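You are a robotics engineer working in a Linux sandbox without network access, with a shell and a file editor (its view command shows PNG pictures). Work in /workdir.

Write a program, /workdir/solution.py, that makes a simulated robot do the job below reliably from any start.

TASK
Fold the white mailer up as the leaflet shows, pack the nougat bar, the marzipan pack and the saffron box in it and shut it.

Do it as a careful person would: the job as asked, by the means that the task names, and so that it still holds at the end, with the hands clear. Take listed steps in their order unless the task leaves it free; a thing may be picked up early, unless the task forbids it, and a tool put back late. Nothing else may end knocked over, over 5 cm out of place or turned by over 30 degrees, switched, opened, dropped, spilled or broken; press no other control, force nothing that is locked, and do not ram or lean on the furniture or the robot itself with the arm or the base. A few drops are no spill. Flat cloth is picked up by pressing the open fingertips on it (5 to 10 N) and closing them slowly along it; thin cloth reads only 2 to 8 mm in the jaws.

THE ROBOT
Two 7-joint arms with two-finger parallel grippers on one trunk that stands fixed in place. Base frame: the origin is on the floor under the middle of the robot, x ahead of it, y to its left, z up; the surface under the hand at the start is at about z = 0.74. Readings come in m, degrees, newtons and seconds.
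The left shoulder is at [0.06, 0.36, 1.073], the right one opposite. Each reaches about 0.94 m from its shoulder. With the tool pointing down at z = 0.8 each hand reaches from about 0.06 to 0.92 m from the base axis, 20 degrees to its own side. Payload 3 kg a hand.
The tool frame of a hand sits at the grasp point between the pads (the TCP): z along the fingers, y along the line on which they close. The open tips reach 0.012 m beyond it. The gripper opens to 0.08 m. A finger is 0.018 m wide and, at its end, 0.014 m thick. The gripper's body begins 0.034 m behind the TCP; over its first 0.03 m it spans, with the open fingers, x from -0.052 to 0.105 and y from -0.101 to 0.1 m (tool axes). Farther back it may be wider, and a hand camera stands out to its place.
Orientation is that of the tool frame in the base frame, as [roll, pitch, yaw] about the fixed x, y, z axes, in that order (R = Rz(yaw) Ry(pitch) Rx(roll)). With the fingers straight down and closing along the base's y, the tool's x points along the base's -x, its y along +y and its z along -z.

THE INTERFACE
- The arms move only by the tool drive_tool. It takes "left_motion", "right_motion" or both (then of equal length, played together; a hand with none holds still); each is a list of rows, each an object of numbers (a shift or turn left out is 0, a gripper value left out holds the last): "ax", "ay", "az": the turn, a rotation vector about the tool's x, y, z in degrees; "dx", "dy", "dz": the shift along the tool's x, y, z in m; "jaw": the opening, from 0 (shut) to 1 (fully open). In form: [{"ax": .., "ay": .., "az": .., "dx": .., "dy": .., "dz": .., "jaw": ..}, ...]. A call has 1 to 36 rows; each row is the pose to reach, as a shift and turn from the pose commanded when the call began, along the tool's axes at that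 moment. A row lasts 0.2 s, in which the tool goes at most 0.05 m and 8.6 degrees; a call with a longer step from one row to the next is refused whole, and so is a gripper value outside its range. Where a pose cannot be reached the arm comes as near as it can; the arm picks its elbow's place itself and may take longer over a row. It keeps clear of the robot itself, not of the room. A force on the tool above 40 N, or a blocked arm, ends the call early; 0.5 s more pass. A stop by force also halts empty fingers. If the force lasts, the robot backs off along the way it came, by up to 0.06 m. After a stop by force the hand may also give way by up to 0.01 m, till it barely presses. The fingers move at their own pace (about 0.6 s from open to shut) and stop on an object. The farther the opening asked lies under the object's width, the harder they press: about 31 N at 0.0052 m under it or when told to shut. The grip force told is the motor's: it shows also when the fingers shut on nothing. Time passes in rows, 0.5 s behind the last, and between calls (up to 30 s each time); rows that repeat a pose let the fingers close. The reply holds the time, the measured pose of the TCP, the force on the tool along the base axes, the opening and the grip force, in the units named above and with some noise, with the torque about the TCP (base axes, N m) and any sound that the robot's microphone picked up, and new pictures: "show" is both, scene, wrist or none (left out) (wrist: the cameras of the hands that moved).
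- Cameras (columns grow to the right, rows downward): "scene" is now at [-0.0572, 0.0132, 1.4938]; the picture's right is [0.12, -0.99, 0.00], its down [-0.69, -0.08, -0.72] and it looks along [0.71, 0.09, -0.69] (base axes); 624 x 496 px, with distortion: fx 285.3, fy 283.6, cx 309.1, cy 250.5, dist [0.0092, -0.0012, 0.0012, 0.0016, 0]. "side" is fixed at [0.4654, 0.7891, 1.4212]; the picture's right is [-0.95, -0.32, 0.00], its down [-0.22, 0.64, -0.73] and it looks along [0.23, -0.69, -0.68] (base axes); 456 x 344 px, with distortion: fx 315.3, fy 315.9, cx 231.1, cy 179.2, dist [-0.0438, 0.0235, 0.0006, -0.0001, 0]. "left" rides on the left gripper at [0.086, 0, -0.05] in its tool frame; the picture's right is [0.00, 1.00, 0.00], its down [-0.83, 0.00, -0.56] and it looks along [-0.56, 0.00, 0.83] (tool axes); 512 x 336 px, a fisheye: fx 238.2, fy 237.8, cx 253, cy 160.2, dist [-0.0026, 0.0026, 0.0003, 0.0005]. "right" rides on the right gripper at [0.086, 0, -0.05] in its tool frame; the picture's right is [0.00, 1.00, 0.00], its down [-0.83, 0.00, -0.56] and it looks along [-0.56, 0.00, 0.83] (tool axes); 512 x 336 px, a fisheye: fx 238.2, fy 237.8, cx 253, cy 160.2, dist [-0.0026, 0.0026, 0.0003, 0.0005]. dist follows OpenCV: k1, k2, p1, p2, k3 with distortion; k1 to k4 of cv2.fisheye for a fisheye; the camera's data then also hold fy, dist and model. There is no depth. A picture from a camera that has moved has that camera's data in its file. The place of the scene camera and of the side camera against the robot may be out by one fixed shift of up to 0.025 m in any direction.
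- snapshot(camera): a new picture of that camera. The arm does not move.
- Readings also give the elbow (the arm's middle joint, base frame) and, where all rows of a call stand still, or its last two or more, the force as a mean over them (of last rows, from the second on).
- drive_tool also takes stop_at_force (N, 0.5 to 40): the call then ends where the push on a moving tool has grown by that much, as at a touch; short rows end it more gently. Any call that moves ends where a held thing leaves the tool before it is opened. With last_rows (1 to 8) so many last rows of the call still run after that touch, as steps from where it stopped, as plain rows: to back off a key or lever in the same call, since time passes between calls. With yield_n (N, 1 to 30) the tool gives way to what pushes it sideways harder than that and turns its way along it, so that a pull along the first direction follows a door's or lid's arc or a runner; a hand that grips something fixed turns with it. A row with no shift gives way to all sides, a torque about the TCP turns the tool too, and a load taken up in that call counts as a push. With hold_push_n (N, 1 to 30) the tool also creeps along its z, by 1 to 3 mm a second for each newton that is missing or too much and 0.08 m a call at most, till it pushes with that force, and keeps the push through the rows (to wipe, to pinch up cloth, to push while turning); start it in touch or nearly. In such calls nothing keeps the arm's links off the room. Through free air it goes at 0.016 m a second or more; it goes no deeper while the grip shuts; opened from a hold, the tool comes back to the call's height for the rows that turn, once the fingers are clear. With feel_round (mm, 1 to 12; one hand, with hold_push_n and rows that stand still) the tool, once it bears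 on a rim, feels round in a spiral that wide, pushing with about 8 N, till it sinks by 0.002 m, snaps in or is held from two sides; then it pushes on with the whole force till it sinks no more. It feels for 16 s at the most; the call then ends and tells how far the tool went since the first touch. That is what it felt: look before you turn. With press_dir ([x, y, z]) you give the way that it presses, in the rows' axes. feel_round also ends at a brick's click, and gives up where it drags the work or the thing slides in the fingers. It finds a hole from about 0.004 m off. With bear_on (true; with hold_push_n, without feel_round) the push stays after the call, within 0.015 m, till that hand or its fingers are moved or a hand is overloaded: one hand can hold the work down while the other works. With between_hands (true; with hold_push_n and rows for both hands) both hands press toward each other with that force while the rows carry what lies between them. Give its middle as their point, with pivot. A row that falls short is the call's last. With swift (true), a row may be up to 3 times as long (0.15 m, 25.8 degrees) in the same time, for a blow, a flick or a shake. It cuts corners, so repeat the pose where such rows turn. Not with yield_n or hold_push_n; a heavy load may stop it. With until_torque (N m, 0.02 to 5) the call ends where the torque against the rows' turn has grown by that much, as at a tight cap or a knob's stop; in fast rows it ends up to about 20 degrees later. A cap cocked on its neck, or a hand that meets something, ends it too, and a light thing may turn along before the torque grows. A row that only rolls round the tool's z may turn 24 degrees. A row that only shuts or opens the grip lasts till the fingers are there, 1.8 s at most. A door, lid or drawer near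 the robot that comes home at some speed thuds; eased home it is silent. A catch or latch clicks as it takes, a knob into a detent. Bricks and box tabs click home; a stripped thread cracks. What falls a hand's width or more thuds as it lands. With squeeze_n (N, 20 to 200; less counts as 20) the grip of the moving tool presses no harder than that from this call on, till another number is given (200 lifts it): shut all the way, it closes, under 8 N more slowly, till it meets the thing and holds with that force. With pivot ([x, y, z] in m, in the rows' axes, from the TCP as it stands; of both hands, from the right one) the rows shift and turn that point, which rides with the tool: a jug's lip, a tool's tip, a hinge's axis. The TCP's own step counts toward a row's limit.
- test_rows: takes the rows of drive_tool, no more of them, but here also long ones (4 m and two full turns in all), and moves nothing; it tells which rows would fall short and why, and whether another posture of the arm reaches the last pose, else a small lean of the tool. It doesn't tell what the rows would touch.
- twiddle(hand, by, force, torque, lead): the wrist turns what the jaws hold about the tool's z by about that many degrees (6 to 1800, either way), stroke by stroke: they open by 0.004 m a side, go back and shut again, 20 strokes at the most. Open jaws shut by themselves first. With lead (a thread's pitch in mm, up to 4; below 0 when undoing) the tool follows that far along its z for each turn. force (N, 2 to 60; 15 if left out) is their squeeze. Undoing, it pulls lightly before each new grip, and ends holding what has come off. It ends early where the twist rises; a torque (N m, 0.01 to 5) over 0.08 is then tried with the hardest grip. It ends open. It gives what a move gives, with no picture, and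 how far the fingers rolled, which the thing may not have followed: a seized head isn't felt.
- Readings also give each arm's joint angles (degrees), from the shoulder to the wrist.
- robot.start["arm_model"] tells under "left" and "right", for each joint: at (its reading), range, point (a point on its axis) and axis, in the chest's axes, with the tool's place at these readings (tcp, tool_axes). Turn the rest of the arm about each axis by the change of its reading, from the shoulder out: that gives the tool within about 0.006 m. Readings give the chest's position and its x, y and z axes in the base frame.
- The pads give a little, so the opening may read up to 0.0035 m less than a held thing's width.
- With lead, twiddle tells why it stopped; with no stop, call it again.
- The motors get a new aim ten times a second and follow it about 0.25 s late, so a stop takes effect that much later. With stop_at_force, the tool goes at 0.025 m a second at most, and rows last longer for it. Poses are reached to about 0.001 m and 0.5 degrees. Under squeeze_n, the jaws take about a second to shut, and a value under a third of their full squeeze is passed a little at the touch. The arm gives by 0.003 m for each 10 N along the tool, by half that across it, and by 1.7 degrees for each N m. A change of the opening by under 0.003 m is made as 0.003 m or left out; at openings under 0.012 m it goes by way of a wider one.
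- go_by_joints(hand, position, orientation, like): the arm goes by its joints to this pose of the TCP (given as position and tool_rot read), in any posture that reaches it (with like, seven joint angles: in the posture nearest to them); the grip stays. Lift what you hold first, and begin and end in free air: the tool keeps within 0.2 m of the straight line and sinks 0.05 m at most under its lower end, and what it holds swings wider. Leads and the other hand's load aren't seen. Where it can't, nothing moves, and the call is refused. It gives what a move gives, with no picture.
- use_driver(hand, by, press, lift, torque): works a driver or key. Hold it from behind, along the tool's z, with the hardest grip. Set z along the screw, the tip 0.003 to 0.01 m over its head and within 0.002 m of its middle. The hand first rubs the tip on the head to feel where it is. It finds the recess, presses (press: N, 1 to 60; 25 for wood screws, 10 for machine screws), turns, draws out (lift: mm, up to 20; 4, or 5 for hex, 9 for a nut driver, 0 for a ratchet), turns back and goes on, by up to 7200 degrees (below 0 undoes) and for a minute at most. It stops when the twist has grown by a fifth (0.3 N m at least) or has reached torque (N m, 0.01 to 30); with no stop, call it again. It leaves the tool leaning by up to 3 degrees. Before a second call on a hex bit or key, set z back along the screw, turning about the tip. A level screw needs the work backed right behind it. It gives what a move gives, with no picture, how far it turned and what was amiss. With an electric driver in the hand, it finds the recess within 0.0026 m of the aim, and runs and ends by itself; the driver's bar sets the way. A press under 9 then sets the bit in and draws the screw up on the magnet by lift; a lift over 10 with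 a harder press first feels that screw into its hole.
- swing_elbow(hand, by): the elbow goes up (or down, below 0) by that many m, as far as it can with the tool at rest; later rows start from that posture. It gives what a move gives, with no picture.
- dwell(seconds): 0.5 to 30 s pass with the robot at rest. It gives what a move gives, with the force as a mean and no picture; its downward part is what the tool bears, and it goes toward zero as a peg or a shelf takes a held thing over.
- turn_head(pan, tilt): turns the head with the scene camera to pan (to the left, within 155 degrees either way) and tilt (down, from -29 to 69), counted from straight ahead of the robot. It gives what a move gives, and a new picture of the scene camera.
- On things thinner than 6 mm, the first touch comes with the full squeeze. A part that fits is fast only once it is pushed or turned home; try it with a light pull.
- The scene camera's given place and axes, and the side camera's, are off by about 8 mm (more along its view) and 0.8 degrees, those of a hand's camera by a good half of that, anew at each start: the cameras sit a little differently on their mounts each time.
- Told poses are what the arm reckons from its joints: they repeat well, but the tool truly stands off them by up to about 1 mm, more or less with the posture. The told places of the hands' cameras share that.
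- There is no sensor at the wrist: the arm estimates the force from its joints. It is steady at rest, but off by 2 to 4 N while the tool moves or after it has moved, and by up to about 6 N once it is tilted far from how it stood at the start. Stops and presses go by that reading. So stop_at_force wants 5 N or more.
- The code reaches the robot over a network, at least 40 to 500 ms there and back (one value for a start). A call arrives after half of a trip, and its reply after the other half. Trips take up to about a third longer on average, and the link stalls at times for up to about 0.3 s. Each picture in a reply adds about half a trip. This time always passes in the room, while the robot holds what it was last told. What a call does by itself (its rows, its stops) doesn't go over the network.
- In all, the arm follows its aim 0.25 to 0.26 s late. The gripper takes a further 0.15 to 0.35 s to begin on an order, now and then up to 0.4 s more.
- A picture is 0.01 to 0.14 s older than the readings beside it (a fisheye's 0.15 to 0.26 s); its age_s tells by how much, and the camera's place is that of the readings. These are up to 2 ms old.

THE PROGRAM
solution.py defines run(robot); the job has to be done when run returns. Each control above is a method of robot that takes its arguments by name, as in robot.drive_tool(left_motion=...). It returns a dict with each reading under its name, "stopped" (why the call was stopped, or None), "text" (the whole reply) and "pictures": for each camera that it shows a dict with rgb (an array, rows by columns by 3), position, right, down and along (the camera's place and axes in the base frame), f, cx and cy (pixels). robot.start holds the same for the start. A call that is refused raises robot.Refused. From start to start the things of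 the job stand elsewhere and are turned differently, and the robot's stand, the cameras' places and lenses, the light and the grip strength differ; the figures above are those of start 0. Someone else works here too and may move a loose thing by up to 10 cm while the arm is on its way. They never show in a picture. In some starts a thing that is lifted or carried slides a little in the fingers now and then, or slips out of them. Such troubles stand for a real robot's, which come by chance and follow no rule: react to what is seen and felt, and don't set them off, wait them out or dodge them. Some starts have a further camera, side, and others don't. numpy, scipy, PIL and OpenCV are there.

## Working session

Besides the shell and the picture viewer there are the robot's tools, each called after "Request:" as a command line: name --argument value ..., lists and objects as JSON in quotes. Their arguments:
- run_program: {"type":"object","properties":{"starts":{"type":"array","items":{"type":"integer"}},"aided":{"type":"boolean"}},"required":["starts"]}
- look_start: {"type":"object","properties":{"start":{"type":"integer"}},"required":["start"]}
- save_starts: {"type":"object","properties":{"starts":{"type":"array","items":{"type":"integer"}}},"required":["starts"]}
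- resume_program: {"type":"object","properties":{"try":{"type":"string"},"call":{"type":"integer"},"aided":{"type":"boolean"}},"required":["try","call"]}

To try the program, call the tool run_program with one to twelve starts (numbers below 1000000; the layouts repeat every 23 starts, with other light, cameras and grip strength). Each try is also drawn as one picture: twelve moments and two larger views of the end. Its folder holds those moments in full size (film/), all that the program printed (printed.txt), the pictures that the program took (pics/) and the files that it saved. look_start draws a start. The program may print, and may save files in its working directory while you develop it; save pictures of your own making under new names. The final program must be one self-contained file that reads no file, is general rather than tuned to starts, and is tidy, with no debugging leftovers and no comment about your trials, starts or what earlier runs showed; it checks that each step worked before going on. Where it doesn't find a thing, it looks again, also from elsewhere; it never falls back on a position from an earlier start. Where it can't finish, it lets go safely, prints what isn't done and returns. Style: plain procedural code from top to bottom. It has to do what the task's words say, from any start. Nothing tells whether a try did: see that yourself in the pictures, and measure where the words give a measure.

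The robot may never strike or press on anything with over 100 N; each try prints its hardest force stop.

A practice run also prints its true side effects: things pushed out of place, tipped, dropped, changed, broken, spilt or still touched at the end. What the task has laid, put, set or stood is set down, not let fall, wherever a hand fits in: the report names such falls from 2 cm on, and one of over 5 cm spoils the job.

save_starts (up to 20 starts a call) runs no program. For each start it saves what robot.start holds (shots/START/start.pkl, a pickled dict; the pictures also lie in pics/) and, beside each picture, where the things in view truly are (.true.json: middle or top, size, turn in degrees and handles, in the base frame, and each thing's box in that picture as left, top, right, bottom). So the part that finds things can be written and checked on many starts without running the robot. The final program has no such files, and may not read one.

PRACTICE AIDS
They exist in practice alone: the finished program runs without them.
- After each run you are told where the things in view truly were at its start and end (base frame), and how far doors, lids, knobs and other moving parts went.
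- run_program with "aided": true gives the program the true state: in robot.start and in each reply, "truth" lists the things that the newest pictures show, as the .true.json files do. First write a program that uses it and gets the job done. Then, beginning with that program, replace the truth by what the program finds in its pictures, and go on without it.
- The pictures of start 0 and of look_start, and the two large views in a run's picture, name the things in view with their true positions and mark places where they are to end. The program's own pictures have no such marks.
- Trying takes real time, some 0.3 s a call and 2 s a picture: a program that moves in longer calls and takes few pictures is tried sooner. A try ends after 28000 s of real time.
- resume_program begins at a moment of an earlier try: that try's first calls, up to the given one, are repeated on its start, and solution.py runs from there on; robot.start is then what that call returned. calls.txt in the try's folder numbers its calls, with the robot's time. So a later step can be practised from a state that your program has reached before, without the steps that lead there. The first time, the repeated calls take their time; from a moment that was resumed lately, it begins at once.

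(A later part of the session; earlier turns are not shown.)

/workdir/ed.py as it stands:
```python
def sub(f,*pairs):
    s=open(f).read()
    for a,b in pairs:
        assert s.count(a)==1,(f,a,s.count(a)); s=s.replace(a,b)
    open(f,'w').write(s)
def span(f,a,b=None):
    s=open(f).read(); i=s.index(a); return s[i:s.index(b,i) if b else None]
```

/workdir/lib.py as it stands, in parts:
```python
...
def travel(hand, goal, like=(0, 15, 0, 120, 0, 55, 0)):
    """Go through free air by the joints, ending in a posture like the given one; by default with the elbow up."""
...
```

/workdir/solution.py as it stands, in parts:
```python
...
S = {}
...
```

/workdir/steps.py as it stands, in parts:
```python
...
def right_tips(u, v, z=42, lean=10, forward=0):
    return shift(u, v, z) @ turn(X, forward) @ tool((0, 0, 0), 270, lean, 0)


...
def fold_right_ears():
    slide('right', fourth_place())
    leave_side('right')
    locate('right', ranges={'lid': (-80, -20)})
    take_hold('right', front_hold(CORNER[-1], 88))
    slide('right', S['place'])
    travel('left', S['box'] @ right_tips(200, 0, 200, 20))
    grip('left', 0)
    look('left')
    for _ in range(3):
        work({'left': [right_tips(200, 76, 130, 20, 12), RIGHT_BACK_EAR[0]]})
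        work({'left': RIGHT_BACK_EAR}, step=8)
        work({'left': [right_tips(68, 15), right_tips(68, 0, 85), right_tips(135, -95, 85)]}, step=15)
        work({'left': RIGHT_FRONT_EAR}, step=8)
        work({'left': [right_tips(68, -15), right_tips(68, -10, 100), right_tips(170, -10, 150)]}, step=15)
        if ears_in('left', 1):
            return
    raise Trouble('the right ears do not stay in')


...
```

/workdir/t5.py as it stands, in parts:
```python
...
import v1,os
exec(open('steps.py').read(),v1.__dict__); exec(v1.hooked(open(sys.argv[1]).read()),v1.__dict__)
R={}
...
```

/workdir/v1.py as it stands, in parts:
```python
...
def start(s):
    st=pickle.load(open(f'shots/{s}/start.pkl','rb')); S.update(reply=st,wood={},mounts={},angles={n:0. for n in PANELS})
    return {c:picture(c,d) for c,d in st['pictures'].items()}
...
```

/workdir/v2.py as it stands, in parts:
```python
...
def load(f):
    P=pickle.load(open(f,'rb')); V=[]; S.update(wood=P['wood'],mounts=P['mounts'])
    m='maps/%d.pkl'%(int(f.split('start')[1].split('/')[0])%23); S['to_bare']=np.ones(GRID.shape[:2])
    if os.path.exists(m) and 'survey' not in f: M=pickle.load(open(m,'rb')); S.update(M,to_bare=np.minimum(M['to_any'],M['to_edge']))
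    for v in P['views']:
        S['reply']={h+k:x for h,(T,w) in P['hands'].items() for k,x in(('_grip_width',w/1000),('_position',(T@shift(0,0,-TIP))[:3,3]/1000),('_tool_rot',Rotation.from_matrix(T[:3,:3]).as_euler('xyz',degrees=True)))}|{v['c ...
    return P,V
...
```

```bash
cd /workdir && grep '^1001' runs/118*/moves.txt | awk '$2>=104' | cut -d' ' -f2- | sed -E 's/ +/ /g' | cut -c1-130; python3 - <<'P'
import pickle
st=pickle.load(open('shots/0/start.pkl','rb'))
print([j['range'] for j in st['arm_model']['left']['joints']] if 'joints' in st['arm_model']['left'] else st['arm_model']['left'])
P
grep -h 'slide/.*pack_goods\|slide/slide' runs/11[67]*/moves.txt | sed -E 's/.*w[0-9]+ \[/[/' | awk 'NR%6==0' | cut -c1-90
```

```text
104 fold_right_ears:1184/run:1725 [ 116 -64 -106 115 -64 58 -130] [ 19 52 20 84 9 41 -75] 
105 fold_right_ears:1185/run:1725 [ 123 -65 -110 121 -71 52 -118] [ 19 52 20 84 9 41 -75] 
106 fold_right_ears:1186/run:1725 [ 96 -59 -91 133 -60 61 -128] [ 19 52 20 84 9 41 -75] 
107 close_right_side:1194/run:1725 [ 83 -69 -96 136 -62 57 -142] [ 19 52 20 84 9 41 -75] 
108 close_right_side:1195/run:1725 [ 83 -69 -96 136 -62 57 -142] [ 10 52 28 88 16 37 -85] 
109 close_right_side:1196/run:1725 [ 91 -71 -108 134 -72 49 -138] [ 10 52 28 88 16 37 -85] 
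110 close_right_side:1197/run:1725 [ 91 -71 -108 134 -72 49 -138] [ 19 52 20 83 8 41 -75] 
111 raise_side:1087/close_right_side:1198 [ 105 -64 -97 132 -65 55 -122] [ 19 52 20 84 9 41 -75] 
112 roll_in:1097/close_right_side:1199 [ 100 -64 -98 134 -66 55 -125] [ 19 52 20 84 9 41 -75] 
113 roll_in:1098/close_right_side:1199 [ 113 -66 -105 130 -72 50 -118] [ 19 52 20 84 8 41 -75] 
114 roll_in:1099/close_right_side:1199 [ 122 -60 -110 126 -75 58 -111] [ 19 52 20 84 8 41 -75] 
115 roll_in:1100/close_right_side:1199 [ 122 -60 -110 126 -75 58 -111] [ 19 52 20 84 8 41 -75] 
116 roll_in:1102/close_right_side:1199 [ 122 -60 -110 126 -75 58 -112] [ 19 52 20 84 8 41 -75] 
117 roll_in:1106/close_right_side:1199 [ 123 -61 -112 126 -76 57 -111] [ 19 52 20 84 8 41 -75] 
118 roll_in:1109/close_right_side:1199 [ 122 -60 -110 126 -75 58 -112] [ 19 52 20 84 8 41 -75] 
119 roll_in:1110/close_right_side:1199 [ 122 -60 -111 126 -75 57 -111] [ 19 52 20 84 8 41 -75] 
120 grip:234/roll_in:1111 [ 122 -60 -111 126 -75 57 -111] [ 19 52 20 84 8 41 -75] 
121 grip:234/let_go:246 [ 122 -60 -111 126 -75 57 -111] [ 19 52 20 84 8 41 -75] 
122 back_off:242/let_go:247 [ 122 -60 -111 126 -75 57 -111] [ 16 45 21 87 9 45 -76] 
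123 close_right_side:1201/run:1725 [ 122 -60 -111 126 -75 57 -111] [ 1 28 22 104 16 49 -89] 
124 swing:268/park:302 [ 122 -60 -111 126 -75 57 -111] [ -9 -14 12 136 4 59 1] 
125 slide:776/slide:1695 [164 -99 -90 91 -99 90 66] [ -9 -14 12 136 4 59 1] 
126 slide:776/slide:1695 [164 -99 -90 91 -98 90 66] [ -9 -14 12 136 4 59 1] 
127 slide:776/slide:1695 [164 -99 -90 91 -98 90 66] [ -9 -14 12 136 4 59 1] 
128 slide:776/slide:1695 [164 -99 -90 91 -98 90 66] [ -9 -14 12 136 4 59 1] 
{'at': [7.66, -16.04, 8.26, 150.16, 3.15, 45.81, 13.38], 'range': [[-164.0, 164.0], [-99.0, 99.0], [-164.0, 164.0], [6.0, 174.0], [-164.0, 164.0], [-33.0, 179.0], [-209.0, 119.0]], 'point': [[0.06, 0.36, 0.0], [0.06, 0.36, 0.0], [-0.0265, 0.3716, 0.3037], [0.0497, 0.3494, 0.3263], [0.3722, 0.268, 0.1174], [0.3722, 0.268, 0.1174], [0.4577, 0.2477, 0.0103]], 'axis': [[0.0, 0.0, -1.0], [0.1332, 0.9911, 0.0], [0.2738, -0.0368, -0.9611], [0.2687, 0.9624, 0.0397], [-0.697, 0.1658, 0.6976], [0.2317, 0.9728, 0.0003], [0.0007, -0.0005, 1.0]], 'slides': [False, False, False, False, False, False, False], 'tcp': [0.4576, 0.2477, -0.0897], 'tool_axes': [[-1.0, 0.0003, 0.0007], [0.0003, 1.0, 0.0005], [-0.0007, 0.0005, -1.0]]}
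[-12  64  56  98 -64  56  70] [-22 -14  25 139   7  54  -1] 
[-34  54  59 125 -70  47  82] [ -8 -13  12 138   3  54   2] 
[-12  65  56  98 -65  56  70] [-23 -13  26 138   8  54  -2] 
[-19  61  56 106 -65  53  70] [-14 -13  18 138   5  54   0] 
[-17  62  57 106 -66  54  72] [ -6 -12  10 139   3  53   2] 
[ -2  69  56  85 -62  60  69] [ -8 -13  11 139   3  54   2] 
[-14  62  58 106 -67  54  76] [-28 -14  31 138   9  54  -3] 
[-20  60  57 109 -66  53  71] [ -3 -13   7 139   2  53   3] 
```

```bash
cd /workdir && for s in 1001 1000; do grep "^$s" runs/118*/moves.txt | grep -B1 -A7 'travel.*fold_right_ears' | cut -d' ' -f2- | sed -E 's/ +/ /g; s/\] \[.*/]/' | cut -c1-130; echo; done; grep -h -A3 'travel/fold_right_ears' runs/117*/moves.txt | sed -E 's/l\[.*w[0-9]+ \[/[/; s/\] \[.*/]/; s/ +/ /g' | grep -v '^--' | awk '{printf "%s%s", $0, (NR%4?" | ":"\n")}' | sed -E 's/[0-9]+ [a-z_\/]+ //g'
```

```text
99 grip:234/take_hold:754 [ 7 -14 -13 135 -4 59 -4]
100 travel:277/fold_right_ears:1178 [ 85 -65 -84 136 -53 62 -136]
101 grip:234/fold_right_ears:1179 [ 85 -65 -84 136 -53 62 -136]
102 fold_right_ears:1182/run:1725 [ 89 -67 -105 143 -61 54 -133]
103 fold_right_ears:1183/run:1725 [ 116 -60 -108 136 -75 48 -109]
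104 fold_right_ears:1184/run:1725 [ 116 -64 -106 115 -64 58 -130]
105 fold_right_ears:1185/run:1725 [ 123 -65 -110 121 -71 52 -118]
106 fold_right_ears:1186/run:1725 [ 96 -59 -91 133 -60 61 -128]
107 close_right_side:1194/run:1725 [ 83 -69 -96 136 -62 57 -142]

94 grip:234/take_hold:754 [ 28 -16 -34 135 -10 59 0]
95 travel:277/fold_right_ears:1178 [ 85 -65 -84 136 -53 62 -136]
96 grip:234/fold_right_ears:1179 [ 85 -65 -84 136 -53 62 -136]
97 fold_right_ears:1182/run:1725 [ 89 -67 -105 143 -62 54 -133]
98 fold_right_ears:1183/run:1725 [ 116 -60 -108 136 -76 47 -108]
99 fold_right_ears:1184/run:1725 [ 116 -64 -106 115 -65 58 -129]
100 fold_right_ears:1185/run:1725 [ 122 -65 -110 121 -71 52 -117]
101 fold_right_ears:1186/run:1725 [ 96 -60 -91 133 -61 61 -127]
102 close_right_side:1194/run:1725 [ 83 -68 -96 136 -62 56 -142]

[ -95 65 92 138 -57 58 -135] | [ -95 65 92 138 -57 58 -135] | [ -90 68 70 143 -65 52 -133] | [ -63 64 69 135 -81 47 -106]
[ -92 67 90 131 -57 62 -138] | [ -92 67 90 131 -57 62 -138] | [ -88 71 71 136 -65 55 -136] | [ -64 66 69 130 -80 50 -111]
[ -94 66 92 137 -57 59 -135] | [ -94 66 92 137 -57 59 -135] | [ -89 69 70 142 -66 52 -133] | [ -62 64 69 134 -81 48 -107]
[ -94 66 92 138 -57 59 -135] | [ -94 66 92 137 -57 59 -135] | [ -89 69 70 142 -66 52 -132] | [ -62 64 68 135 -81 47 -106]
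[ -94 66 92 137 -57 59 -135] | [ -94 66 92 137 -57 59 -135] | [ -88 69 70 141 -66 52 -132] | [ -62 64 68 134 -80 47 -106]
[ -94 65 92 137 -57 59 -135] | [ -94 65 92 137 -57 59 -135] | [ -89 69 70 142 -66 52 -132] | [ -62 63 68 134 -80 47 -106]
[ -94 66 92 137 -57 59 -134] | [ -94 66 92 137 -57 59 -134] | [ -88 69 70 142 -66 52 -132] | [ -62 64 68 134 -80 47 -107]
[ -94 65 92 137 -56 59 -135] | [ -94 65 92 137 -56 59 -135] | [ -88 68 70 141 -66 51 -132] | [ -62 63 68 134 -80 47 -107]
```

```bash
cd /workdir && python3 - <<'P'
from ed import *
sub('steps.py',("    travel('left', S['box'] @ right_tips(200, 0, 200, 20))\n","    travel('left', S['box'] @ right_tips(200, 0, 200, 20), like=(-95, 65, 90, 135, -55, 60, -135))\n"))
P
./mkdry "range(own*100,own*100+18)"
```

```text
135277
```

Request:
run_program --starts '[10,33,56,79]' --aided true

```text
start 10: the program ran to its end; ended at 9472 s after 3513 calls; force stops 0; side effects: none; picture: runs/119_start10/film.png
truly, at the start (base frame, m): white mailer middle [0.677, 0.221, 0.741], turned -47.0 degrees; nougat bar middle [0.84, -0.095, 0.754], turned -40.0 degrees; white mailer inside top [0.68, 0.224, 0.743], turned -47.0 degrees; marzipan pack middle [0.785, -0.16, 0.755], turned -40.0 degrees; saffron box middle [0.73, -0.224, 0.754], turned -40.0 degrees; white mailer left outer wall middle [0.587, 0.318, 0.741], turned to -0.0 degrees (shut 90.0, open 0.0); white mailer left wall top middle [0.562, 0.345, 0.741], turned to -0.0 degrees (shut 90.0, open 0.0); white mailer left inner wall middle [0.538, 0.371, 0.741], turned to 0.0 degrees (shut 90.0, open 0.0); white mailer left back ear middle [0.661, 0.369, 0.741], turned to 0.0 degrees (shut 90.0, open 0.0); white mailer left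 front ear middle [0.531, 0.249, 0.741], turned to -0.0 degrees (shut 90.0, open 0.0); white mailer back wall middle [0.743, 0.282, 0.741], turned to -0.0 degrees (shut 90.0, open 0.0); white mailer left lid wing middle [0.732, 0.424, 0.741], turned to 0.0 degrees (shut 90.0, open 0.0); white mailer front wall middle [0.611, 0.16, 0.741], turned to 0.0 degrees (shut 90.0, open 0.0); white mailer lid middle [0.808, 0.342, 0.741], turned to -0.0 degrees (shut 90.0, open 0.0); goods tray middle [0.785, -0.16, 0.746], turned -40.0 degrees; white mailer right back ear middle [0.824, 0.193, 0.741], turned to 0.0 degrees (shut 90.0, open 0.0)
truly, at the end (base frame, m): white mailer middle [0.677, 0.221, 0.741], turned -47.0 degrees; nougat bar middle [0.84, -0.095, 0.754], turned -40.0 degrees; white mailer inside top [0.68, 0.224, 0.743], turned -47.0 degrees; marzipan pack middle [0.785, -0.16, 0.755], turned -40.0 degrees; saffron box middle [0.73, -0.224, 0.754], turned -40.0 degrees; white mailer left front ear middle [0.531, 0.249, 0.741], turned to -0.0 degrees (shut 90.0, open 0.0); white mailer left wall top middle [0.562, 0.345, 0.741], turned to -0.0 degrees (shut 90.0, open 0.0); white mailer left inner wall middle [0.538, 0.371, 0.741], turned to 0.0 degrees (shut 90.0, open 0.0); white mailer left outer wall middle [0.587, 0.318, 0.741], turned to -0.0 degrees (shut 90.0, open 0.0); white mailer front wall middle [0.611, 0.16, 0.741], turned to 0.0 degrees (shut 90.0, open 0.0); white mailer left back ear middle [0.661, 0.369, 0.741], turned to 0.0 degrees (shut 90.0, open 0.0); white mailer back wall middle [0.743, 0.282, 0.741], turned to -0.0 degrees (shut 90.0, open 0.0); white mailer left lid wing middle [0.732, 0.424, 0.741], turned to 0.0 degrees (shut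 90.0, open 0.0); white mailer right front ear middle [0.694, 0.073, 0.741], turned to -0.0 degrees (shut 90.0, open 0.0); white mailer lid middle [0.808, 0.342, 0.741], turned to -0.0 degrees (shut 90.0, open 0.0); white mailer right outer wall middle [0.767, 0.124, 0.741], turned to -0.0 degrees (shut 90.0, open 0.0)
truly, parts that move: white mailer left outer wall turns from 90 (shut) to 0 (open) degrees: -0 at the start, -0 to -0 on the way, -0 at the end; white mailer left wall top turns from 90 (shut) to 0 (open) degrees: -0 at the start, -0 to -0 on the way, -0 at the end; white mailer left inner wall turns from 90 (shut) to 0 (open) degrees: 0 at the start, 0 to 0 on the way, 0 at the end; white mailer left back ear turns from 90 (shut) to 0 (open) degrees: 0 at the start, 0 to 0 on the way, 0 at the end; white mailer left front ear turns from 90 (shut) to 0 (open) degrees: -0 at the start, -0 to -0 on the way, -0 at the end; white mailer back wall turns from 90 (shut) to 0 (open) degrees: -0 at the start, -0 to -0 on the way, -0 at the end; white mailer left lid wing turns from 90 (shut) to 0 (open) degrees: 0 at the start, 0 to 0 on the way, 0 at the end; white mailer front wall turns from 90 (shut) to 0 (open) degrees: 0 at the start, 0 to 0 on the way, 0 at the end

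start 33: the program ran to its end; ended at 9354 s after 3492 calls; force stops 0; side effects: none; picture: runs/119_start33/film.png
truly, at the start (base frame, m): white mailer middle [0.677, 0.221, 0.741], turned -47.0 degrees; nougat bar middle [0.84, -0.095, 0.754], turned -40.0 degrees; white mailer inside top [0.68, 0.224, 0.743], turned -47.0 degrees; marzipan pack middle [0.785, -0.16, 0.755], turned -40.0 degrees; saffron box middle [0.73, -0.224, 0.754], turned -40.0 degrees; white mailer left front ear middle [0.531, 0.249, 0.741], turned to -0.0 degrees (shut 90.0, open 0.0); white mailer left wall top middle [0.562, 0.345, 0.741], turned to -0.0 degrees (shut 90.0, open 0.0); white mailer left inner wall middle [0.538, 0.371, 0.741], turned to 0.0 degrees (shut 90.0, open 0.0); white mailer left outer wall middle [0.587, 0.318, 0.741], turned to -0.0 degrees (shut 90.0, open 0.0); white mailer left back ear middle [0.661, 0.369, 0.741], turned to 0.0 degrees (shut 90.0, open 0.0); white mailer front wall middle [0.611, 0.16, 0.741], turned to 0.0 degrees (shut 90.0, open 0.0); goods tray middle [0.785, -0.16, 0.746], turned -40.0 degrees; white mailer back wall middle [0.743, 0.282, 0.741], turned to -0.0 degrees (shut 90.0, open 0.0); white mailer left lid wing middle [0.732, 0.424, 0.741], turned to 0.0 degrees (shut 90.0, open 0.0); white mailer right front ear middle [0.694, 0.073, 0.741], turned to -0.0 degrees (shut 90.0, open 0.0); white mailer lid middle [0.808, 0.342, 0.741], turned to -0.0 degrees (shut 90.0, open 0.0)
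truly, at the end (base frame, m): white mailer middle [0.677, 0.221, 0.741], turned -47.0 degrees; nougat bar middle [0.84, -0.095, 0.754], turned -40.0 degrees; white mailer inside top [0.68, 0.224, 0.743], turned -47.0 degrees; marzipan pack middle [0.785, -0.16, 0.755], turned -40.0 degrees; saffron box middle [0.73, -0.224, 0.754], turned -40.0 degrees; white mailer front wall middle [0.611, 0.16, 0.741], turned to 0.0 degrees (shut 90.0, open 0.0); white mailer right front ear middle [0.694, 0.073, 0.741], turned to -0.0 degrees (shut 90.0, open 0.0); white mailer left front ear middle [0.531, 0.249, 0.741], turned to -0.0 degrees (shut 90.0, open 0.0); white mailer left inner wall middle [0.538, 0.371, 0.741], turned to 0.0 degrees (shut 90.0, open 0.0); white mailer left wall top middle [0.562, 0.345, 0.741], turned to -0.0 degrees (shut 90.0, open 0.0); white mailer left back ear middle [0.661, 0.369, 0.741], turned to 0.0 degrees (shut 90.0, open 0.0); white mailer left outer wall middle [0.587, 0.318, 0.741], turned to -0.0 degrees (shut 90.0, open 0.0); white mailer left lid wing middle [0.732, 0.424, 0.741], turned to 0.0 degrees (shut 90.0, open 0.0); white mailer right outer wall middle [0.767, 0.124, 0.741], turned to -0.0 degrees (shut 90.0, open 0.0); white mailer right wall top middle [0.792, 0.097, 0.741], turned to 0.0 degrees (shut 90.0, open 0.0); white mailer right inner wall middle [0.817, 0.071, 0.741], turned to 0.0 degrees (shut 90.0, open 0.0)
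truly, parts that move: white mailer left front ear turns from 90 (shut) to 0 (open) degrees: -0 at the start, -0 to -0 on the way, -0 at the end; white mailer left wall top turns from 90 (shut) to 0 (open) degrees: -0 at the start, -0 to -0 on the way, -0 at the end; white mailer left inner wall turns from 90 (shut) to 0 (open) degrees: 0 at the start, 0 to 0 on the way, 0 at the end; white mailer left outer wall turns from 90 (shut) to 0 (open) degrees: -0 at the start, -0 to -0 on the way, -0 at the end; white mailer left back ear turns from 90 (shut) to 0 (open) degrees: 0 at the start, 0 to 0 on the way, 0 at the end; white mailer front wall turns from 90 (shut) to 0 (open) degrees: 0 at the start, 0 to 0 on the way, 0 at the end; white mailer back wall turns from 90 (shut) to 0 (open) degrees: -0 at the start, -0 to -0 on the way, -0 at the end; white mailer left lid wing turns from 90 (shut) to 0 (open) degrees: 0 at the start, 0 to 0 on the way, 0 at the end

start 56: the program ran to its end; ended at 7821 s after 2885 calls; force stops 0; side effects: none; picture: runs/119_start56/film.png
truly, at the start (base frame, m): white mailer middle [0.677, 0.221, 0.741], turned -47.0 degrees; nougat bar middle [0.84, -0.095, 0.754], turned -40.0 degrees; white mailer inside top [0.68, 0.224, 0.743], turned -47.0 degrees; marzipan pack middle [0.785, -0.16, 0.755], turned -40.0 degrees; saffron box middle [0.73, -0.224, 0.754], turned -40.0 degrees; white mailer left front ear middle [0.53, 0.249, 0.741], turned to -0.0 degrees (shut 90.0, open 0.0); white mailer front wall middle [0.611, 0.16, 0.741], turned to 0.0 degrees (shut 90.0, open 0.0); white mailer left outer wall middle [0.587, 0.318, 0.741], turned to -0.0 degrees (shut 90.0, open 0.0); white mailer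 left wall top middle [0.562, 0.345, 0.741], turned to -0.0 degrees (shut 90.0, open 0.0); white mailer left inner wall middle [0.538, 0.371, 0.741], turned to 0.0 degrees (shut 90.0, open 0.0); white mailer left back ear middle [0.66, 0.369, 0.741], turned to 0.0 degrees (shut 90.0, open 0.0); white mailer right front ear middle [0.694, 0.073, 0.741], turned to -0.0 degrees (shut 90.0, open 0.0); white mailer back wall middle [0.743, 0.282, 0.741], turned to -0.0 degrees (shut 90.0, open 0.0); white mailer right outer wall middle [0.767, 0.124, 0.741], turned to -0.0 degrees (shut 90.0, open 0.0); white mailer right wall top middle [0.792, 0.097, 0.741], turned to 0.0 degrees (shut 90.0, open 0.0); white mailer left lid wing middle [0.732, 0.424, 0.741], turned to 0.0 degrees (shut 90.0, open 0.0)
truly, at the end (base frame, m): white mailer middle [0.677, 0.221, 0.741], turned -47.0 degrees; nougat bar middle [0.84, -0.095, 0.754], turned -40.0 degrees; white mailer inside top [0.68, 0.224, 0.743], turned -47.0 degrees; marzipan pack middle [0.785, -0.16, 0.755], turned -40.0 degrees; saffron box middle [0.73, -0.224, 0.754], turned -40.0 degrees; white mailer right front ear middle [0.694, 0.073, 0.741], turned to -0.0 degrees (shut 90.0, open 0.0); white mailer front wall middle [0.611, 0.16, 0.741], turned to 0.0 degrees (shut 90.0, open 0.0); white mailer left inner wall middle [0.538, 0.371, 0.741], turned to 0.0 degrees (shut 90.0, open 0.0); white mailer left wall top middle [0.562, 0.345, 0.741], turned to -0.0 degrees (shut 90.0, open 0.0); white mailer left outer wall middle [0.587, 0.318, 0.741], turned to -0.0 degrees (shut 90.0, open 0.0); white mailer left back ear middle [0.66, 0.369, 0.741], turned to 0.0 degrees (shut 90.0, open 0.0); white mailer left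 front ear middle [0.53, 0.249, 0.741], turned to -0.0 degrees (shut 90.0, open 0.0); white mailer right outer wall middle [0.767, 0.124, 0.741], turned to -0.0 degrees (shut 90.0, open 0.0); goods tray middle [0.785, -0.16, 0.746], turned -40.0 degrees; white mailer right wall top middle [0.792, 0.097, 0.741], turned to 0.0 degrees (shut 90.0, open 0.0); white mailer left lid wing middle [0.732, 0.424, 0.741], turned to 0.0 degrees (shut 90.0, open 0.0)
truly, parts that move: white mailer left front ear turns from 90 (shut) to 0 (open) degrees: -0 at the start, -0 to -0 on the way, -0 at the end; white mailer front wall turns from 90 (shut) to 0 (open) degrees: 0 at the start, 0 to 0 on the way, 0 at the end; white mailer left outer wall turns from 90 (shut) to 0 (open) degrees: -0 at the start, -0 to -0 on the way, -0 at the end; white mailer left wall top turns from 90 (shut) to 0 (open) degrees: -0 at the start, -0 to -0 on the way, -0 at the end; white mailer left inner wall turns from 90 (shut) to 0 (open) degrees: 0 at the start, 0 to 0 on the way, 0 at the end; white mailer left back ear turns from 90 (shut) to 0 (open) degrees: 0 at the start, 0 to 0 on the way, 0 at the end; white mailer right front ear turns from 90 (shut) to 0 (open) degrees: -0 at the start, -0 to -0 on the way, -0 at the end; white mailer back wall turns from 90 (shut) to 0 (open) degrees: -0 at the start, -0 to -0 on the way, -0 at the end

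start 79: the program ran to its end; ended at 7572 s after 2931 calls; force stops 0; side effects: none; picture: runs/119_start79/film.png
truly, at the start (base frame, m): white mailer middle [0.677, 0.221, 0.741], turned -47.0 degrees; nougat bar middle [0.84, -0.095, 0.754], turned -40.0 degrees; white mailer inside top [0.68, 0.224, 0.743], turned -47.0 degrees; marzipan pack middle [0.785, -0.16, 0.755], turned -40.0 degrees; saffron box middle [0.73, -0.224, 0.754], turned -40.0 degrees; white mailer left front ear middle [0.531, 0.249, 0.741], turned to -0.0 degrees (shut 90.0, open 0.0); white mailer left wall top middle [0.562, 0.345, 0.741], turned to -0.0 degrees (shut 90.0, open 0.0); white mailer left inner wall middle [0.538, 0.371, 0.741], turned to 0.0 degrees (shut 90.0, open 0.0); white mailer left outer wall middle [0.587, 0.318, 0.741], turned to -0.0 degrees (shut 90.0, open 0.0); white mailer front wall middle [0.611, 0.16, 0.741], turned to 0.0 degrees (shut 90.0, open 0.0); white mailer left back ear middle [0.661, 0.369, 0.741], turned to 0.0 degrees (shut 90.0, open 0.0); goods tray middle [0.785, -0.16, 0.746], turned -40.0 degrees; white mailer back wall middle [0.743, 0.282, 0.741], turned to -0.0 degrees (shut 90.0, open 0.0); white mailer right front ear middle [0.694, 0.073, 0.741], turned to -0.0 degrees (shut 90.0, open 0.0); white mailer left lid wing middle [0.732, 0.424, 0.741], turned to 0.0 degrees (shut 90.0, open 0.0)
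truly, at the end (base frame, m): white mailer middle [0.677, 0.221, 0.741], turned -47.0 degrees; nougat bar middle [0.84, -0.095, 0.754], turned -40.0 degrees; white mailer inside top [0.68, 0.224, 0.743], turned -47.0 degrees; marzipan pack middle [0.785, -0.16, 0.755], turned -40.0 degrees; saffron box middle [0.73, -0.224, 0.754], turned -40.0 degrees; white mailer left front ear middle [0.531, 0.249, 0.741], turned to -0.0 degrees (shut 90.0, open 0.0); white mailer left outer wall middle [0.587, 0.318, 0.741], turned to -0.0 degrees (shut 90.0, open 0.0); white mailer left wall top middle [0.562, 0.345, 0.741], turned to -0.0 degrees (shut 90.0, open 0.0); white mailer front wall middle [0.611, 0.16, 0.741], turned to 0.0 degrees (shut 90.0, open 0.0); white mailer left inner wall middle [0.538, 0.371, 0.741], turned to 0.0 degrees (shut 90.0, open 0.0); white mailer left back ear middle [0.661, 0.369, 0.741], turned to 0.0 degrees (shut 90.0, open 0.0); white mailer back wall middle [0.743, 0.282, 0.741], turned to -0.0 degrees (shut 90.0, open 0.0); white mailer right front ear middle [0.694, 0.073, 0.741], turned to -0.0 degrees (shut 90.0, open 0.0); white mailer right outer wall middle [0.767, 0.124, 0.741], turned to -0.0 degrees (shut 90.0, open 0.0); white mailer left lid wing middle [0.732, 0.424, 0.741], turned to 0.0 degrees (shut 90.0, open 0.0); white mailer lid middle [0.808, 0.342, 0.741], turned to -0.0 degrees (shut 90.0, open 0.0)
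truly, parts that move: white mailer left front ear turns from 90 (shut) to 0 (open) degrees: -0 at the start, -0 to -0 on the way, -0 at the end; white mailer left wall top turns from 90 (shut) to 0 (open) degrees: -0 at the start, -0 to -0 on the way, -0 at the end; white mailer left inner wall turns from 90 (shut) to 0 (open) degrees: 0 at the start, 0 to 0 on the way, 0 at the end; white mailer left outer wall turns from 90 (shut) to 0 (open) degrees: -0 at the start, -0 to -0 on the way, -0 at the end; white mailer front wall turns from 90 (shut) to 0 (open) degrees: 0 at the start, 0 to 0 on the way, 0 at the end; white mailer left back ear turns from 90 (shut) to 0 (open) degrees: 0 at the start, 0 to 0 on the way, 0 at the end; white mailer back wall turns from 90 (shut) to 0 (open) degrees: -0 at the start, -0 to -0 on the way, -0 at the end; white mailer right front ear turns from 90 (shut) to 0 (open) degrees: -0 at the start, -0 to -0 on the way, -0 at the end
```

```bash
cd /workdir; cat > dq <<'P'
#!/usr/bin/env python3
# dq RUN : terse dry-run report
import sys,glob,re
n=bad=0
for f in sorted(glob.glob('/workdir/runs/%s*/dry.txt'%sys.argv[1])):
    for b in open(f).read().split('SEED ')[1:]:
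        L=b.strip().split('\n'); n+=1; bad+='ok' not in L[-1][:8]
        odd=[l for l in L[1:-1] if 'plan' not in l[:8]]
        if not odd and 'ok' in L[-1][:8]: continue
        sq=lambda s:re.sub(r' +',' ',s).replace('[ ','[').strip()
        print(sq(L[0]),'|',*[sq(l) for l in L if 'plan' in l[:8]][-1:]); seen=set()
        for l in odd:
            w=l.split()[1]
            if w not in seen: seen.add(w); print('   ',sq(re.sub(r'row \d+ \(|hand :| at its end | degrees\)|short by|the arm (is|would)','',l))[:120])
        print('   ',sq(L[-1]).replace('a hand does not reach its place','')[:150])
print(bad,'of',n,'failed')
P
chmod +x dq; ./dq 119
```

```text
1001 base 20 blank [669 -36] 37 tray [707 -372] -40 | plan 0 1 40 [-57 0 82]
    192 elbows_up:297/tuck_wings:1528 right row 1 of 0
    ok [570 80]-20 [620 90]-75 [565 18]-15 [580 150]100 [580 150]100 [606 16]-90
1002 base 13 blank [563 236] -62 tray [617 -168] 67 | plan 0 1 -40 [-44 37 82]
    189 elbows_up:297/tuck_wings:1528 right row 1 of 0
    ok [570 80]-20 [632 162]-65 [565 42]-15 [580 150]100 [580 150]100 [594 148]-90
1005 base 9 blank [527 196] -70 tray [689 -260] -120 | plan 0 1 -40 [-44 37 82]
    refused travel:277/pack_goods:1409 it found no way there; nothing moved
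    ok [570 80]-20 [596 150]-75 [565 30]-15 [580 150]100 [580 150]100 [570 88]-90
1006 base 11 blank [571 41] -88 tray [695 -340] 146 | plan 0 1 70 [-57 0 82]
    188 elbows_up:297/tuck_wings:1528 right row 1 of 0
    ok [570 80]-20 [620 90]-75 [565 18]-15 [580 150]100 [580 150]100 [606 16]-90
1011 base 6 blank [539 213] -116 tray [521 -182] 151 | plan 0 1 70 [-44 37 82]
    181 elbows_up:297/tuck_wings:1528 right row 1 of 0
    ok [570 80]-20 [596 162]-65 [577 42]-15 [580 150]100 [580 150]100 [594 148]-90
1013 base 3 blank [570 263] -34 tray [599 -170] -3 | plan 0 1 70 [0 31 95]
    186 elbows_up:297/tuck_wings:1528 right row 1 of 0
    ok [570 92]-20 [620 222]-65 [565 78]-15 [592 162]100 [592 162]100 [594 160]-90
1014 base 13 blank [728 244] 44 tray [652 -207] -56 | plan 120 1 -70 [0 57 82]
    5 swing:268/take_blank:878 right row 34: stretched; 0.009 m and 2.0 of 36
    TROUBLE take_blank a hand does not reach its place
    1 reset:1701/run:1721 right row 1: stretched; 0.023 m and 0.0 of 2
    4 reset:1701/run:1721 right hand : row 1 (row 1: the arm is stretched; short by 0.012 m and 0.0 degrees) of 2
1015 base 12 blank [552 171] -73 tray [551 -215] -21 | plan 0 1 -40 [-44 37 82]
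    184 elbows_up:297/tuck_wings:1528 right row 1 of 0
    ok [570 80]-20 [608 174]-75 [565 30]-15 [580 150]100 [580 150]100 [594 124]-90
3301 base 3 blank [528 291] -106 tray [680 -71] -29 | plan 0 1 70 [-44 37 82]
    187 elbows_up:297/tuck_wings:1528 right row 1 of 0
    ok [558 212]-20 [548 198]-95 [541 162]5 [556 198]90 [556 198]90 [510 232]-80
3302 base 10 blank [729 248] 7 tray [705 -168] -114 | plan 0 1 -70 [0 31 95]
    10 scoop:860/take_blank:885 right row 34: stretched; 0.004 m and 0.0 of 36
    21 take_blank:887/run:1725 right row 23: stretched; 0.003 m and 3.0 of 23
    ok [570 80]-20 [644 186]-65 [649 42]-15 [580 150]100 [580 150]100 [594 124]-90
3304 base 15 blank [579 177] -20 tray [570 -174] 127 | plan 0 1 40 [0 31 95]
    182 elbows_up:297/tuck_wings:1528 right row 1 of 0
    ok [570 104]-20 [608 210]-65 [565 78]-15 [580 150]100 [580 150]100 [594 124]-90
3309 base 13 blank [573 167] -70 tray [699 -223] -42 | plan 0 1 -40 [-44 37 82]
    187 elbows_up:297/tuck_wings:1528 right row 1 of 0
    ok [570 80]-20 [596 126]-85 [565 66]-15 [580 150]100 [580 150]100 [570 100]-90
3310 base 1 blank [484 76] -78 tray [605 -322] -46 | plan 0 1 40 [-44 37 82]
    189 elbows_up:297/tuck_wings:1528 right row 1 of 0
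    ok [570 80]-20 [572 102]-85 [565 30]-15 [580 150]100 [580 150]100 [594 76]-90
3314 base 7 blank [701 187] 41 tray [749 -216] 144 | plan 120 1 -70 [0 57 82]
    7 push_blank:836/take_blank:884 right row 1: stretched; 0.003 m and 0.0 of 5
    TROUBLE take_blank a hand does not reach its place
    1 reset:1701/run:1721 right row 2: stretched; 0.021 m and 0.0 of 4
    4 reset:1701/run:1721 right hand : row 1 (row 1: the arm is stretched; short by 0.019 m and 0.0 degrees) of 2
5600 base 14 blank [475 217] -105 tray [464 -192] -28 | plan 0 1 70 [-57 0 82]
    182 swing:268/tuck_wings:1527 left row 5: joint 5, 6; 0.004 m and 3.0 of 12
    TROUBLE shut_lid a hand does not reach its place [486 104]-40 [524 234]-95 [517 162]15 [544 150]100 [544 150]100 [474 12
    1 reset:1701/run:1721 left row 1: joint 5, 6; 0.009 m and 0.0 of 2
    2 reset:1701/run:1721 left hand : row 1 (row 1: joint 5, 6 at its end ; short by 0.018 m and 0.0 degrees) of 1
5601 base 3 blank [523 313] -97 tray [657 -173] -147 | plan 0 1 70 [-44 37 82]
    186 elbows_up:297/tuck_wings:1528 right row 1 of 0
    ok [570 104]-20 [620 222]-65 [577 90]-15 [604 150]100 [604 150]100 [594 160]-90
5603 base 0 blank [536 296] -74 tray [586 -142] 159 | plan 0 1 70 [-44 37 82]
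    183 elbows_up:297/tuck_wings:1528 right row 1 of 0
    ok [570 104]-20 [620 234]-65 [589 90]-15 [604 162]100 [604 162]100 [582 160]-90
5606 base 6 blank [532 297] -118 tray [696 -110] 128 | plan 0 1 40 [0 57 82]
    TROUBLE take_blank stopped in row 10 (left hand): the arm was blocked (arm near the other arm); the commanded pose is now the measured one
5607 base 17 blank [475 298] -117 tray [573 -83] -54 | plan 0 1 40 [0 57 82]
    TROUBLE take_blank stopped in row 11 (left hand): the arm was blocked (arm near the other arm); the commanded pose is now the measured one
5608 base 18 blank [670 198] -14 tray [579 -141] -32 | plan 0 1 -40 [0 31 95]
    189 elbows_up:297/tuck_wings:1528 right row 1 of 0
    ok [582 104]-20 [656 198]-65 [577 102]-15 [592 162]100 [592 162]100 [594 172]-90
5609 base 21 blank [529 252] -113 tray [548 -158] 171 | plan 0 1 70 [-44 37 82]
    181 elbows_up:297/tuck_wings:1528 right row 1 of 0
    ok [570 80]-20 [560 246]-85 [577 66]-15 [592 150]100 [592 150]100 [534 184]-80
5610 base 15 blank [565 252] -110 tray [509 -99] -89 | plan 0 1 70 [-44 37 82]
    14 scoop:862/take_blank:885 right row 2: meet the other arm; 0.01 m and 8.0 of 4
    TROUBLE take_blank 
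5611 base 20 blank [592 66] -110 tray [727 -281] 78 | plan 0 1 70 [-57 0 82]
    6 swing:268/take_blank:878 left row 22: stretched; 0.009 m and 5.0 of 32
    TROUBLE take_blank a hand does not reach its place
    1 reset:1701/run:1721 left hand : row 2 (row 2: the arm is stretched; short by 0.015 m and 0.0 degrees) of 2
5612 base 14 blank [508 236] -45 tray [490 -172] -8 | plan 0 1 -70 [0 31 95]
    182 swing:268/tuck_wings:1527 left row 6: joint 5, 6; 0.01 m and 7.0 of 12
    TROUBLE shut_lid a hand does not reach its place [498 152]-40 [524 234]-95 [517 162]15 [544 150]100 [544 150]100 [462 12
    1 reset:1701/run:1721 left row 1: joint 5, 6; 0.009 m and 0.0 of 2
    2 reset:1701/run:1721 left hand : row 1 (row 1: joint 5, 6 at its end ; short by 0.019 m and 1.0 degrees) of 1
5614 base 0 blank [573 227] -38 tray [596 -174] 136 | plan 0 1 70 [0 31 95]
    189 elbows_up:297/tuck_wings:1528 right row 1 of 0
    ok [570 92]-20 [620 210]-65 [577 78]-15 [580 150]100 [580 150]100 [594 136]-90
7901 base 7 blank [623 136] -47 tray [608 -184] -78 | plan 90 1 70 [-31 0 95]
    10 push_blank:840/take_blank:884 right row 2: meet the other arm; 0.011 m and 0.0 of 3
    TROUBLE take_blank a hand does not reach its place
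    1 reset:1701/run:1721 right hand : row 1 (row 1: the arm would meet the other arm; short by 0.04 m and 0.0 degrees) of 4
7903 base 11 blank [625 165] -96 tray [647 -328] -99 | plan 0 1 70 [-57 0 82]
    6 swing:268/take_blank:878 left row 23: stretched; 0.004 m and 3.0 of 35
    ok [570 80]-20 [620 90]-75 [565 18]-15 [580 150]100 [580 150]100 [606 16]-90
7904 base 3 blank [566 304] -118 tray [677 -126] 152 | plan 0 -1 40 [57 0 82]
    187 elbows_up:297/tuck_wings:1528 right row 1 of 0
    ok [582 152]-20 [560 174]-95 [565 126]-5 [580 198]110 [580 198]110 [534 184]-80
7906 base 21 blank [491 281] -116 tray [641 -159] 33 | plan 30 1 70 [0 57 82]
    5 swing:268/take_blank:878 left row 11: meet the other arm; 0.007 m and 4.0 of 20
    TROUBLE take_blank stopped in row 11 (left hand): the arm was blocked (arm near the other arm); the commanded pose is now the measured one
7909 base 1 blank [527 262] -118 tray [635 -311] 140 | plan 0 1 40 [0 57 82]
    5 swing:268/take_blank:878 left row 10: meet the other arm; 0.006 m and 3.0 of 20
    TROUBLE take_blank stopped in row 1 (left hand): the arm was blocked (arm near the other arm); the commanded pose is now the measured one
7910 base 7 blank [733 176] 42 tray [620 -252] -146 | plan 120 1 -70 [0 57 82]
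    8 push_blank:836/take_blank:884 right row 1: stretched; 0.038 m and 0.0 of 5
    TROUBLE take_blank a hand does not reach its place
    1 reset:1701/run:1721 right row 1: stretched; 0.012 m and 0.0 of 3
    4 reset:1701/run:1721 right hand : row 1 (row 1: the arm is stretched; short by 0.018 m and 0.0 degrees) of 2
7911 base 15 blank [552 283] -91 tray [561 -123] 17 | plan 0 1 70 [-44 37 82]
    184 elbows_up:297/tuck_wings:1528 right row 1 of 0
    ok [570 128]-20 [608 210]-65 [565 114]-5 [604 162]100 [604 162]100 [522 208]-80
7916 base 0 blank [593 155] -23 tray [522 -177] -30 | plan 0 1 70 [0 31 95]
    186 elbows_up:297/tuck_wings:1528 right row 1 of 0
    ok [570 80]-20 [608 162]-65 [565 54]-15 [580 150]100 [580 150]100 [594 160]-90
7917 base 8 blank [447 260] -64 tray [545 -160] 18 | plan 0 1 40 [0 57 82]
    181 elbows_up:297/tuck_wings:1528 right row 1 of 0
    ok [558 104]-30 [584 210]-65 [553 78]-5 [580 150]100 [580 150]100 [582 160]-90
12 of 72 failed
```

```bash
cd /workdir
grep -h '^5600' runs/119*/moves.txt | awk '$2>=160' | cut -d' ' -f2- | sed -E 's/ +/ /g; s/:[0-9]+//g' | cut -c1-110; grep -h -E 'tuck_wings|crush_flap/play' runs/105_start60/moves.txt runs/106_start60/moves.txt | sed -E 's/l\[.*w[0-9]+ \[/[/; s/ +/ /g' | cut -c1-100 | head -12
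```

```text
160 lay_in/pack [ 35 -13 -41 132 -10 58 -50] [ 0 43 56 110 -60 51 -1] 
161 lay_in/pack [ 35 -13 -41 132 -10 58 -50] [ 5 50 50 108 -67 48 3] 
162 lay_in/pack [ 35 -13 -41 132 -10 58 -50] [ 5 50 50 107 -67 48 2] 
163 grip/lay_in [ 35 -13 -41 132 -10 58 -50] [ 5 50 50 107 -67 48 2] 
164 lay_in/pack [ 35 -13 -41 132 -10 58 -50] [ 2 31 55 112 -31 54 73] 
165 swing/pinch_wings [ 21 32 -38 100 58 105 -104] [-48 82 86 105 -25 59 -37] 
166 pinch_wings/fold_wings [ 26 33 -34 113 63 93 -112] [-42 83 75 111 -26 45 -41] 
167 grip_both/pinch_wings [ 26 34 -34 112 63 93 -112] [-42 83 75 111 -26 45 -41] 
168 fold_wings/run [-56 38 56 123 25 58 -96] [-44 73 72 124 -42 24 -21] 
169 fold_wings/run [-59 33 59 130 31 50 -93] [-33 46 61 131 -40 3 6] 
170 fold_wings/run [ -74 44 68 138 -138 -2 77] [ 19 23 17 142 -10 -29 3] 
171 grip_both/let_go_both [ -74 44 68 138 -138 -2 77] [ 19 23 17 142 -9 -29 2] 
172 let_go_both/fold_wings [ -90 34 78 144 -135 -12 77] [ 10 10 22 152 -20 -26 12] 
173 crush_flap/run [-105 28 90 145 -138 -20 82] [ -2 0 27 147 -56 -19 47] 
174 crush_flap/run [-104 28 90 145 -138 -20 82] [ -3 50 70 85 -47 78 -21] 
175 crush_flap/run [-104 28 90 145 -138 -20 82] [ -3 54 66 91 -52 70 -18] 
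176 crush_flap/run [-104 28 90 145 -138 -20 82] [ -5 54 66 95 -54 68 -15] 
177 crush_flap/run [-104 28 90 145 -138 -20 82] [ -4 54 66 94 -54 68 -16] 
178 crush_flap/run [-104 28 90 145 -138 -20 82] [ -4 55 66 93 -54 68 -16] 
179 crush_flap/run [-104 28 90 145 -138 -20 82] [ -5 54 66 96 -53 67 -14] 
180 crush_flap/run [-104 28 90 145 -138 -20 82] [ -7 49 72 93 -48 74 -17] 
181 crush_flap/run [-104 28 90 145 -138 -20 82] [ -8 11 42 153 -11 -26 3] 
182 swing/tuck_wings [ -82 40 75 127 -163 -33 94] [-56 47 76 140 -77 3 20] 
183 swing/tuck_wings [ -82 40 75 127 -163 -33 94] [-60 61 80 140 -68 14 0] 
184 swing/tuck_wings [ -81 40 74 127 -163 -33 94] [-60 68 80 138 -65 19 -11] 
185 swing/tuck_wings [ -80 40 74 127 -164 -32 93] [-60 72 79 137 -63 23 -18] 
260 crush_flap/play [ 99 73 -108 169 108 100 -111] [ 1 7 47 150 11 -20 -6] 
261 crush_flap/play [ 99 73 -108 169 108 100 -111] [ 26 38 32 81 -21 67 -30] 
262 crush_flap/play [ 99 73 -108 169 108 100 -111] [ 26 42 30 86 -23 58 -28] 
263 crush_flap/play [ 99 73 -108 169 108 100 -111] [ 27 41 30 91 -24 55 -26] 
264 crush_flap/play [ 99 73 -108 169 108 100 -111] [ 27 42 30 90 -24 56 -27] 
265 crush_flap/play [ 99 73 -108 169 108 100 -111] [ 27 42 30 89 -24 56 -27] 
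266 crush_flap/play [ 99 73 -108 169 108 100 -111] [ 27 40 30 92 -24 54 -26] 
267 crush_flap/play [ 99 73 -108 169 108 100 -111] [ 26 34 33 90 -20 62 -28] 
268 crush_flap/play [ 99 73 -108 169 108 100 -111] [ 15 18 33 148 11 -30 -10] 
269 swing/tuck_wings [ 58 64 -84 132 86 118 -155] [-48 75 71 131 -54 22 -36] 
273 tuck_wings/shut_lid [ 63 64 -84 134 90 116 -151] [-42 75 70 128 -54 19 -33] 
274 tuck_wings/shut_lid [ 70 62 -84 136 93 114 -146] [-33 74 69 122 -53 17 -30] 
```

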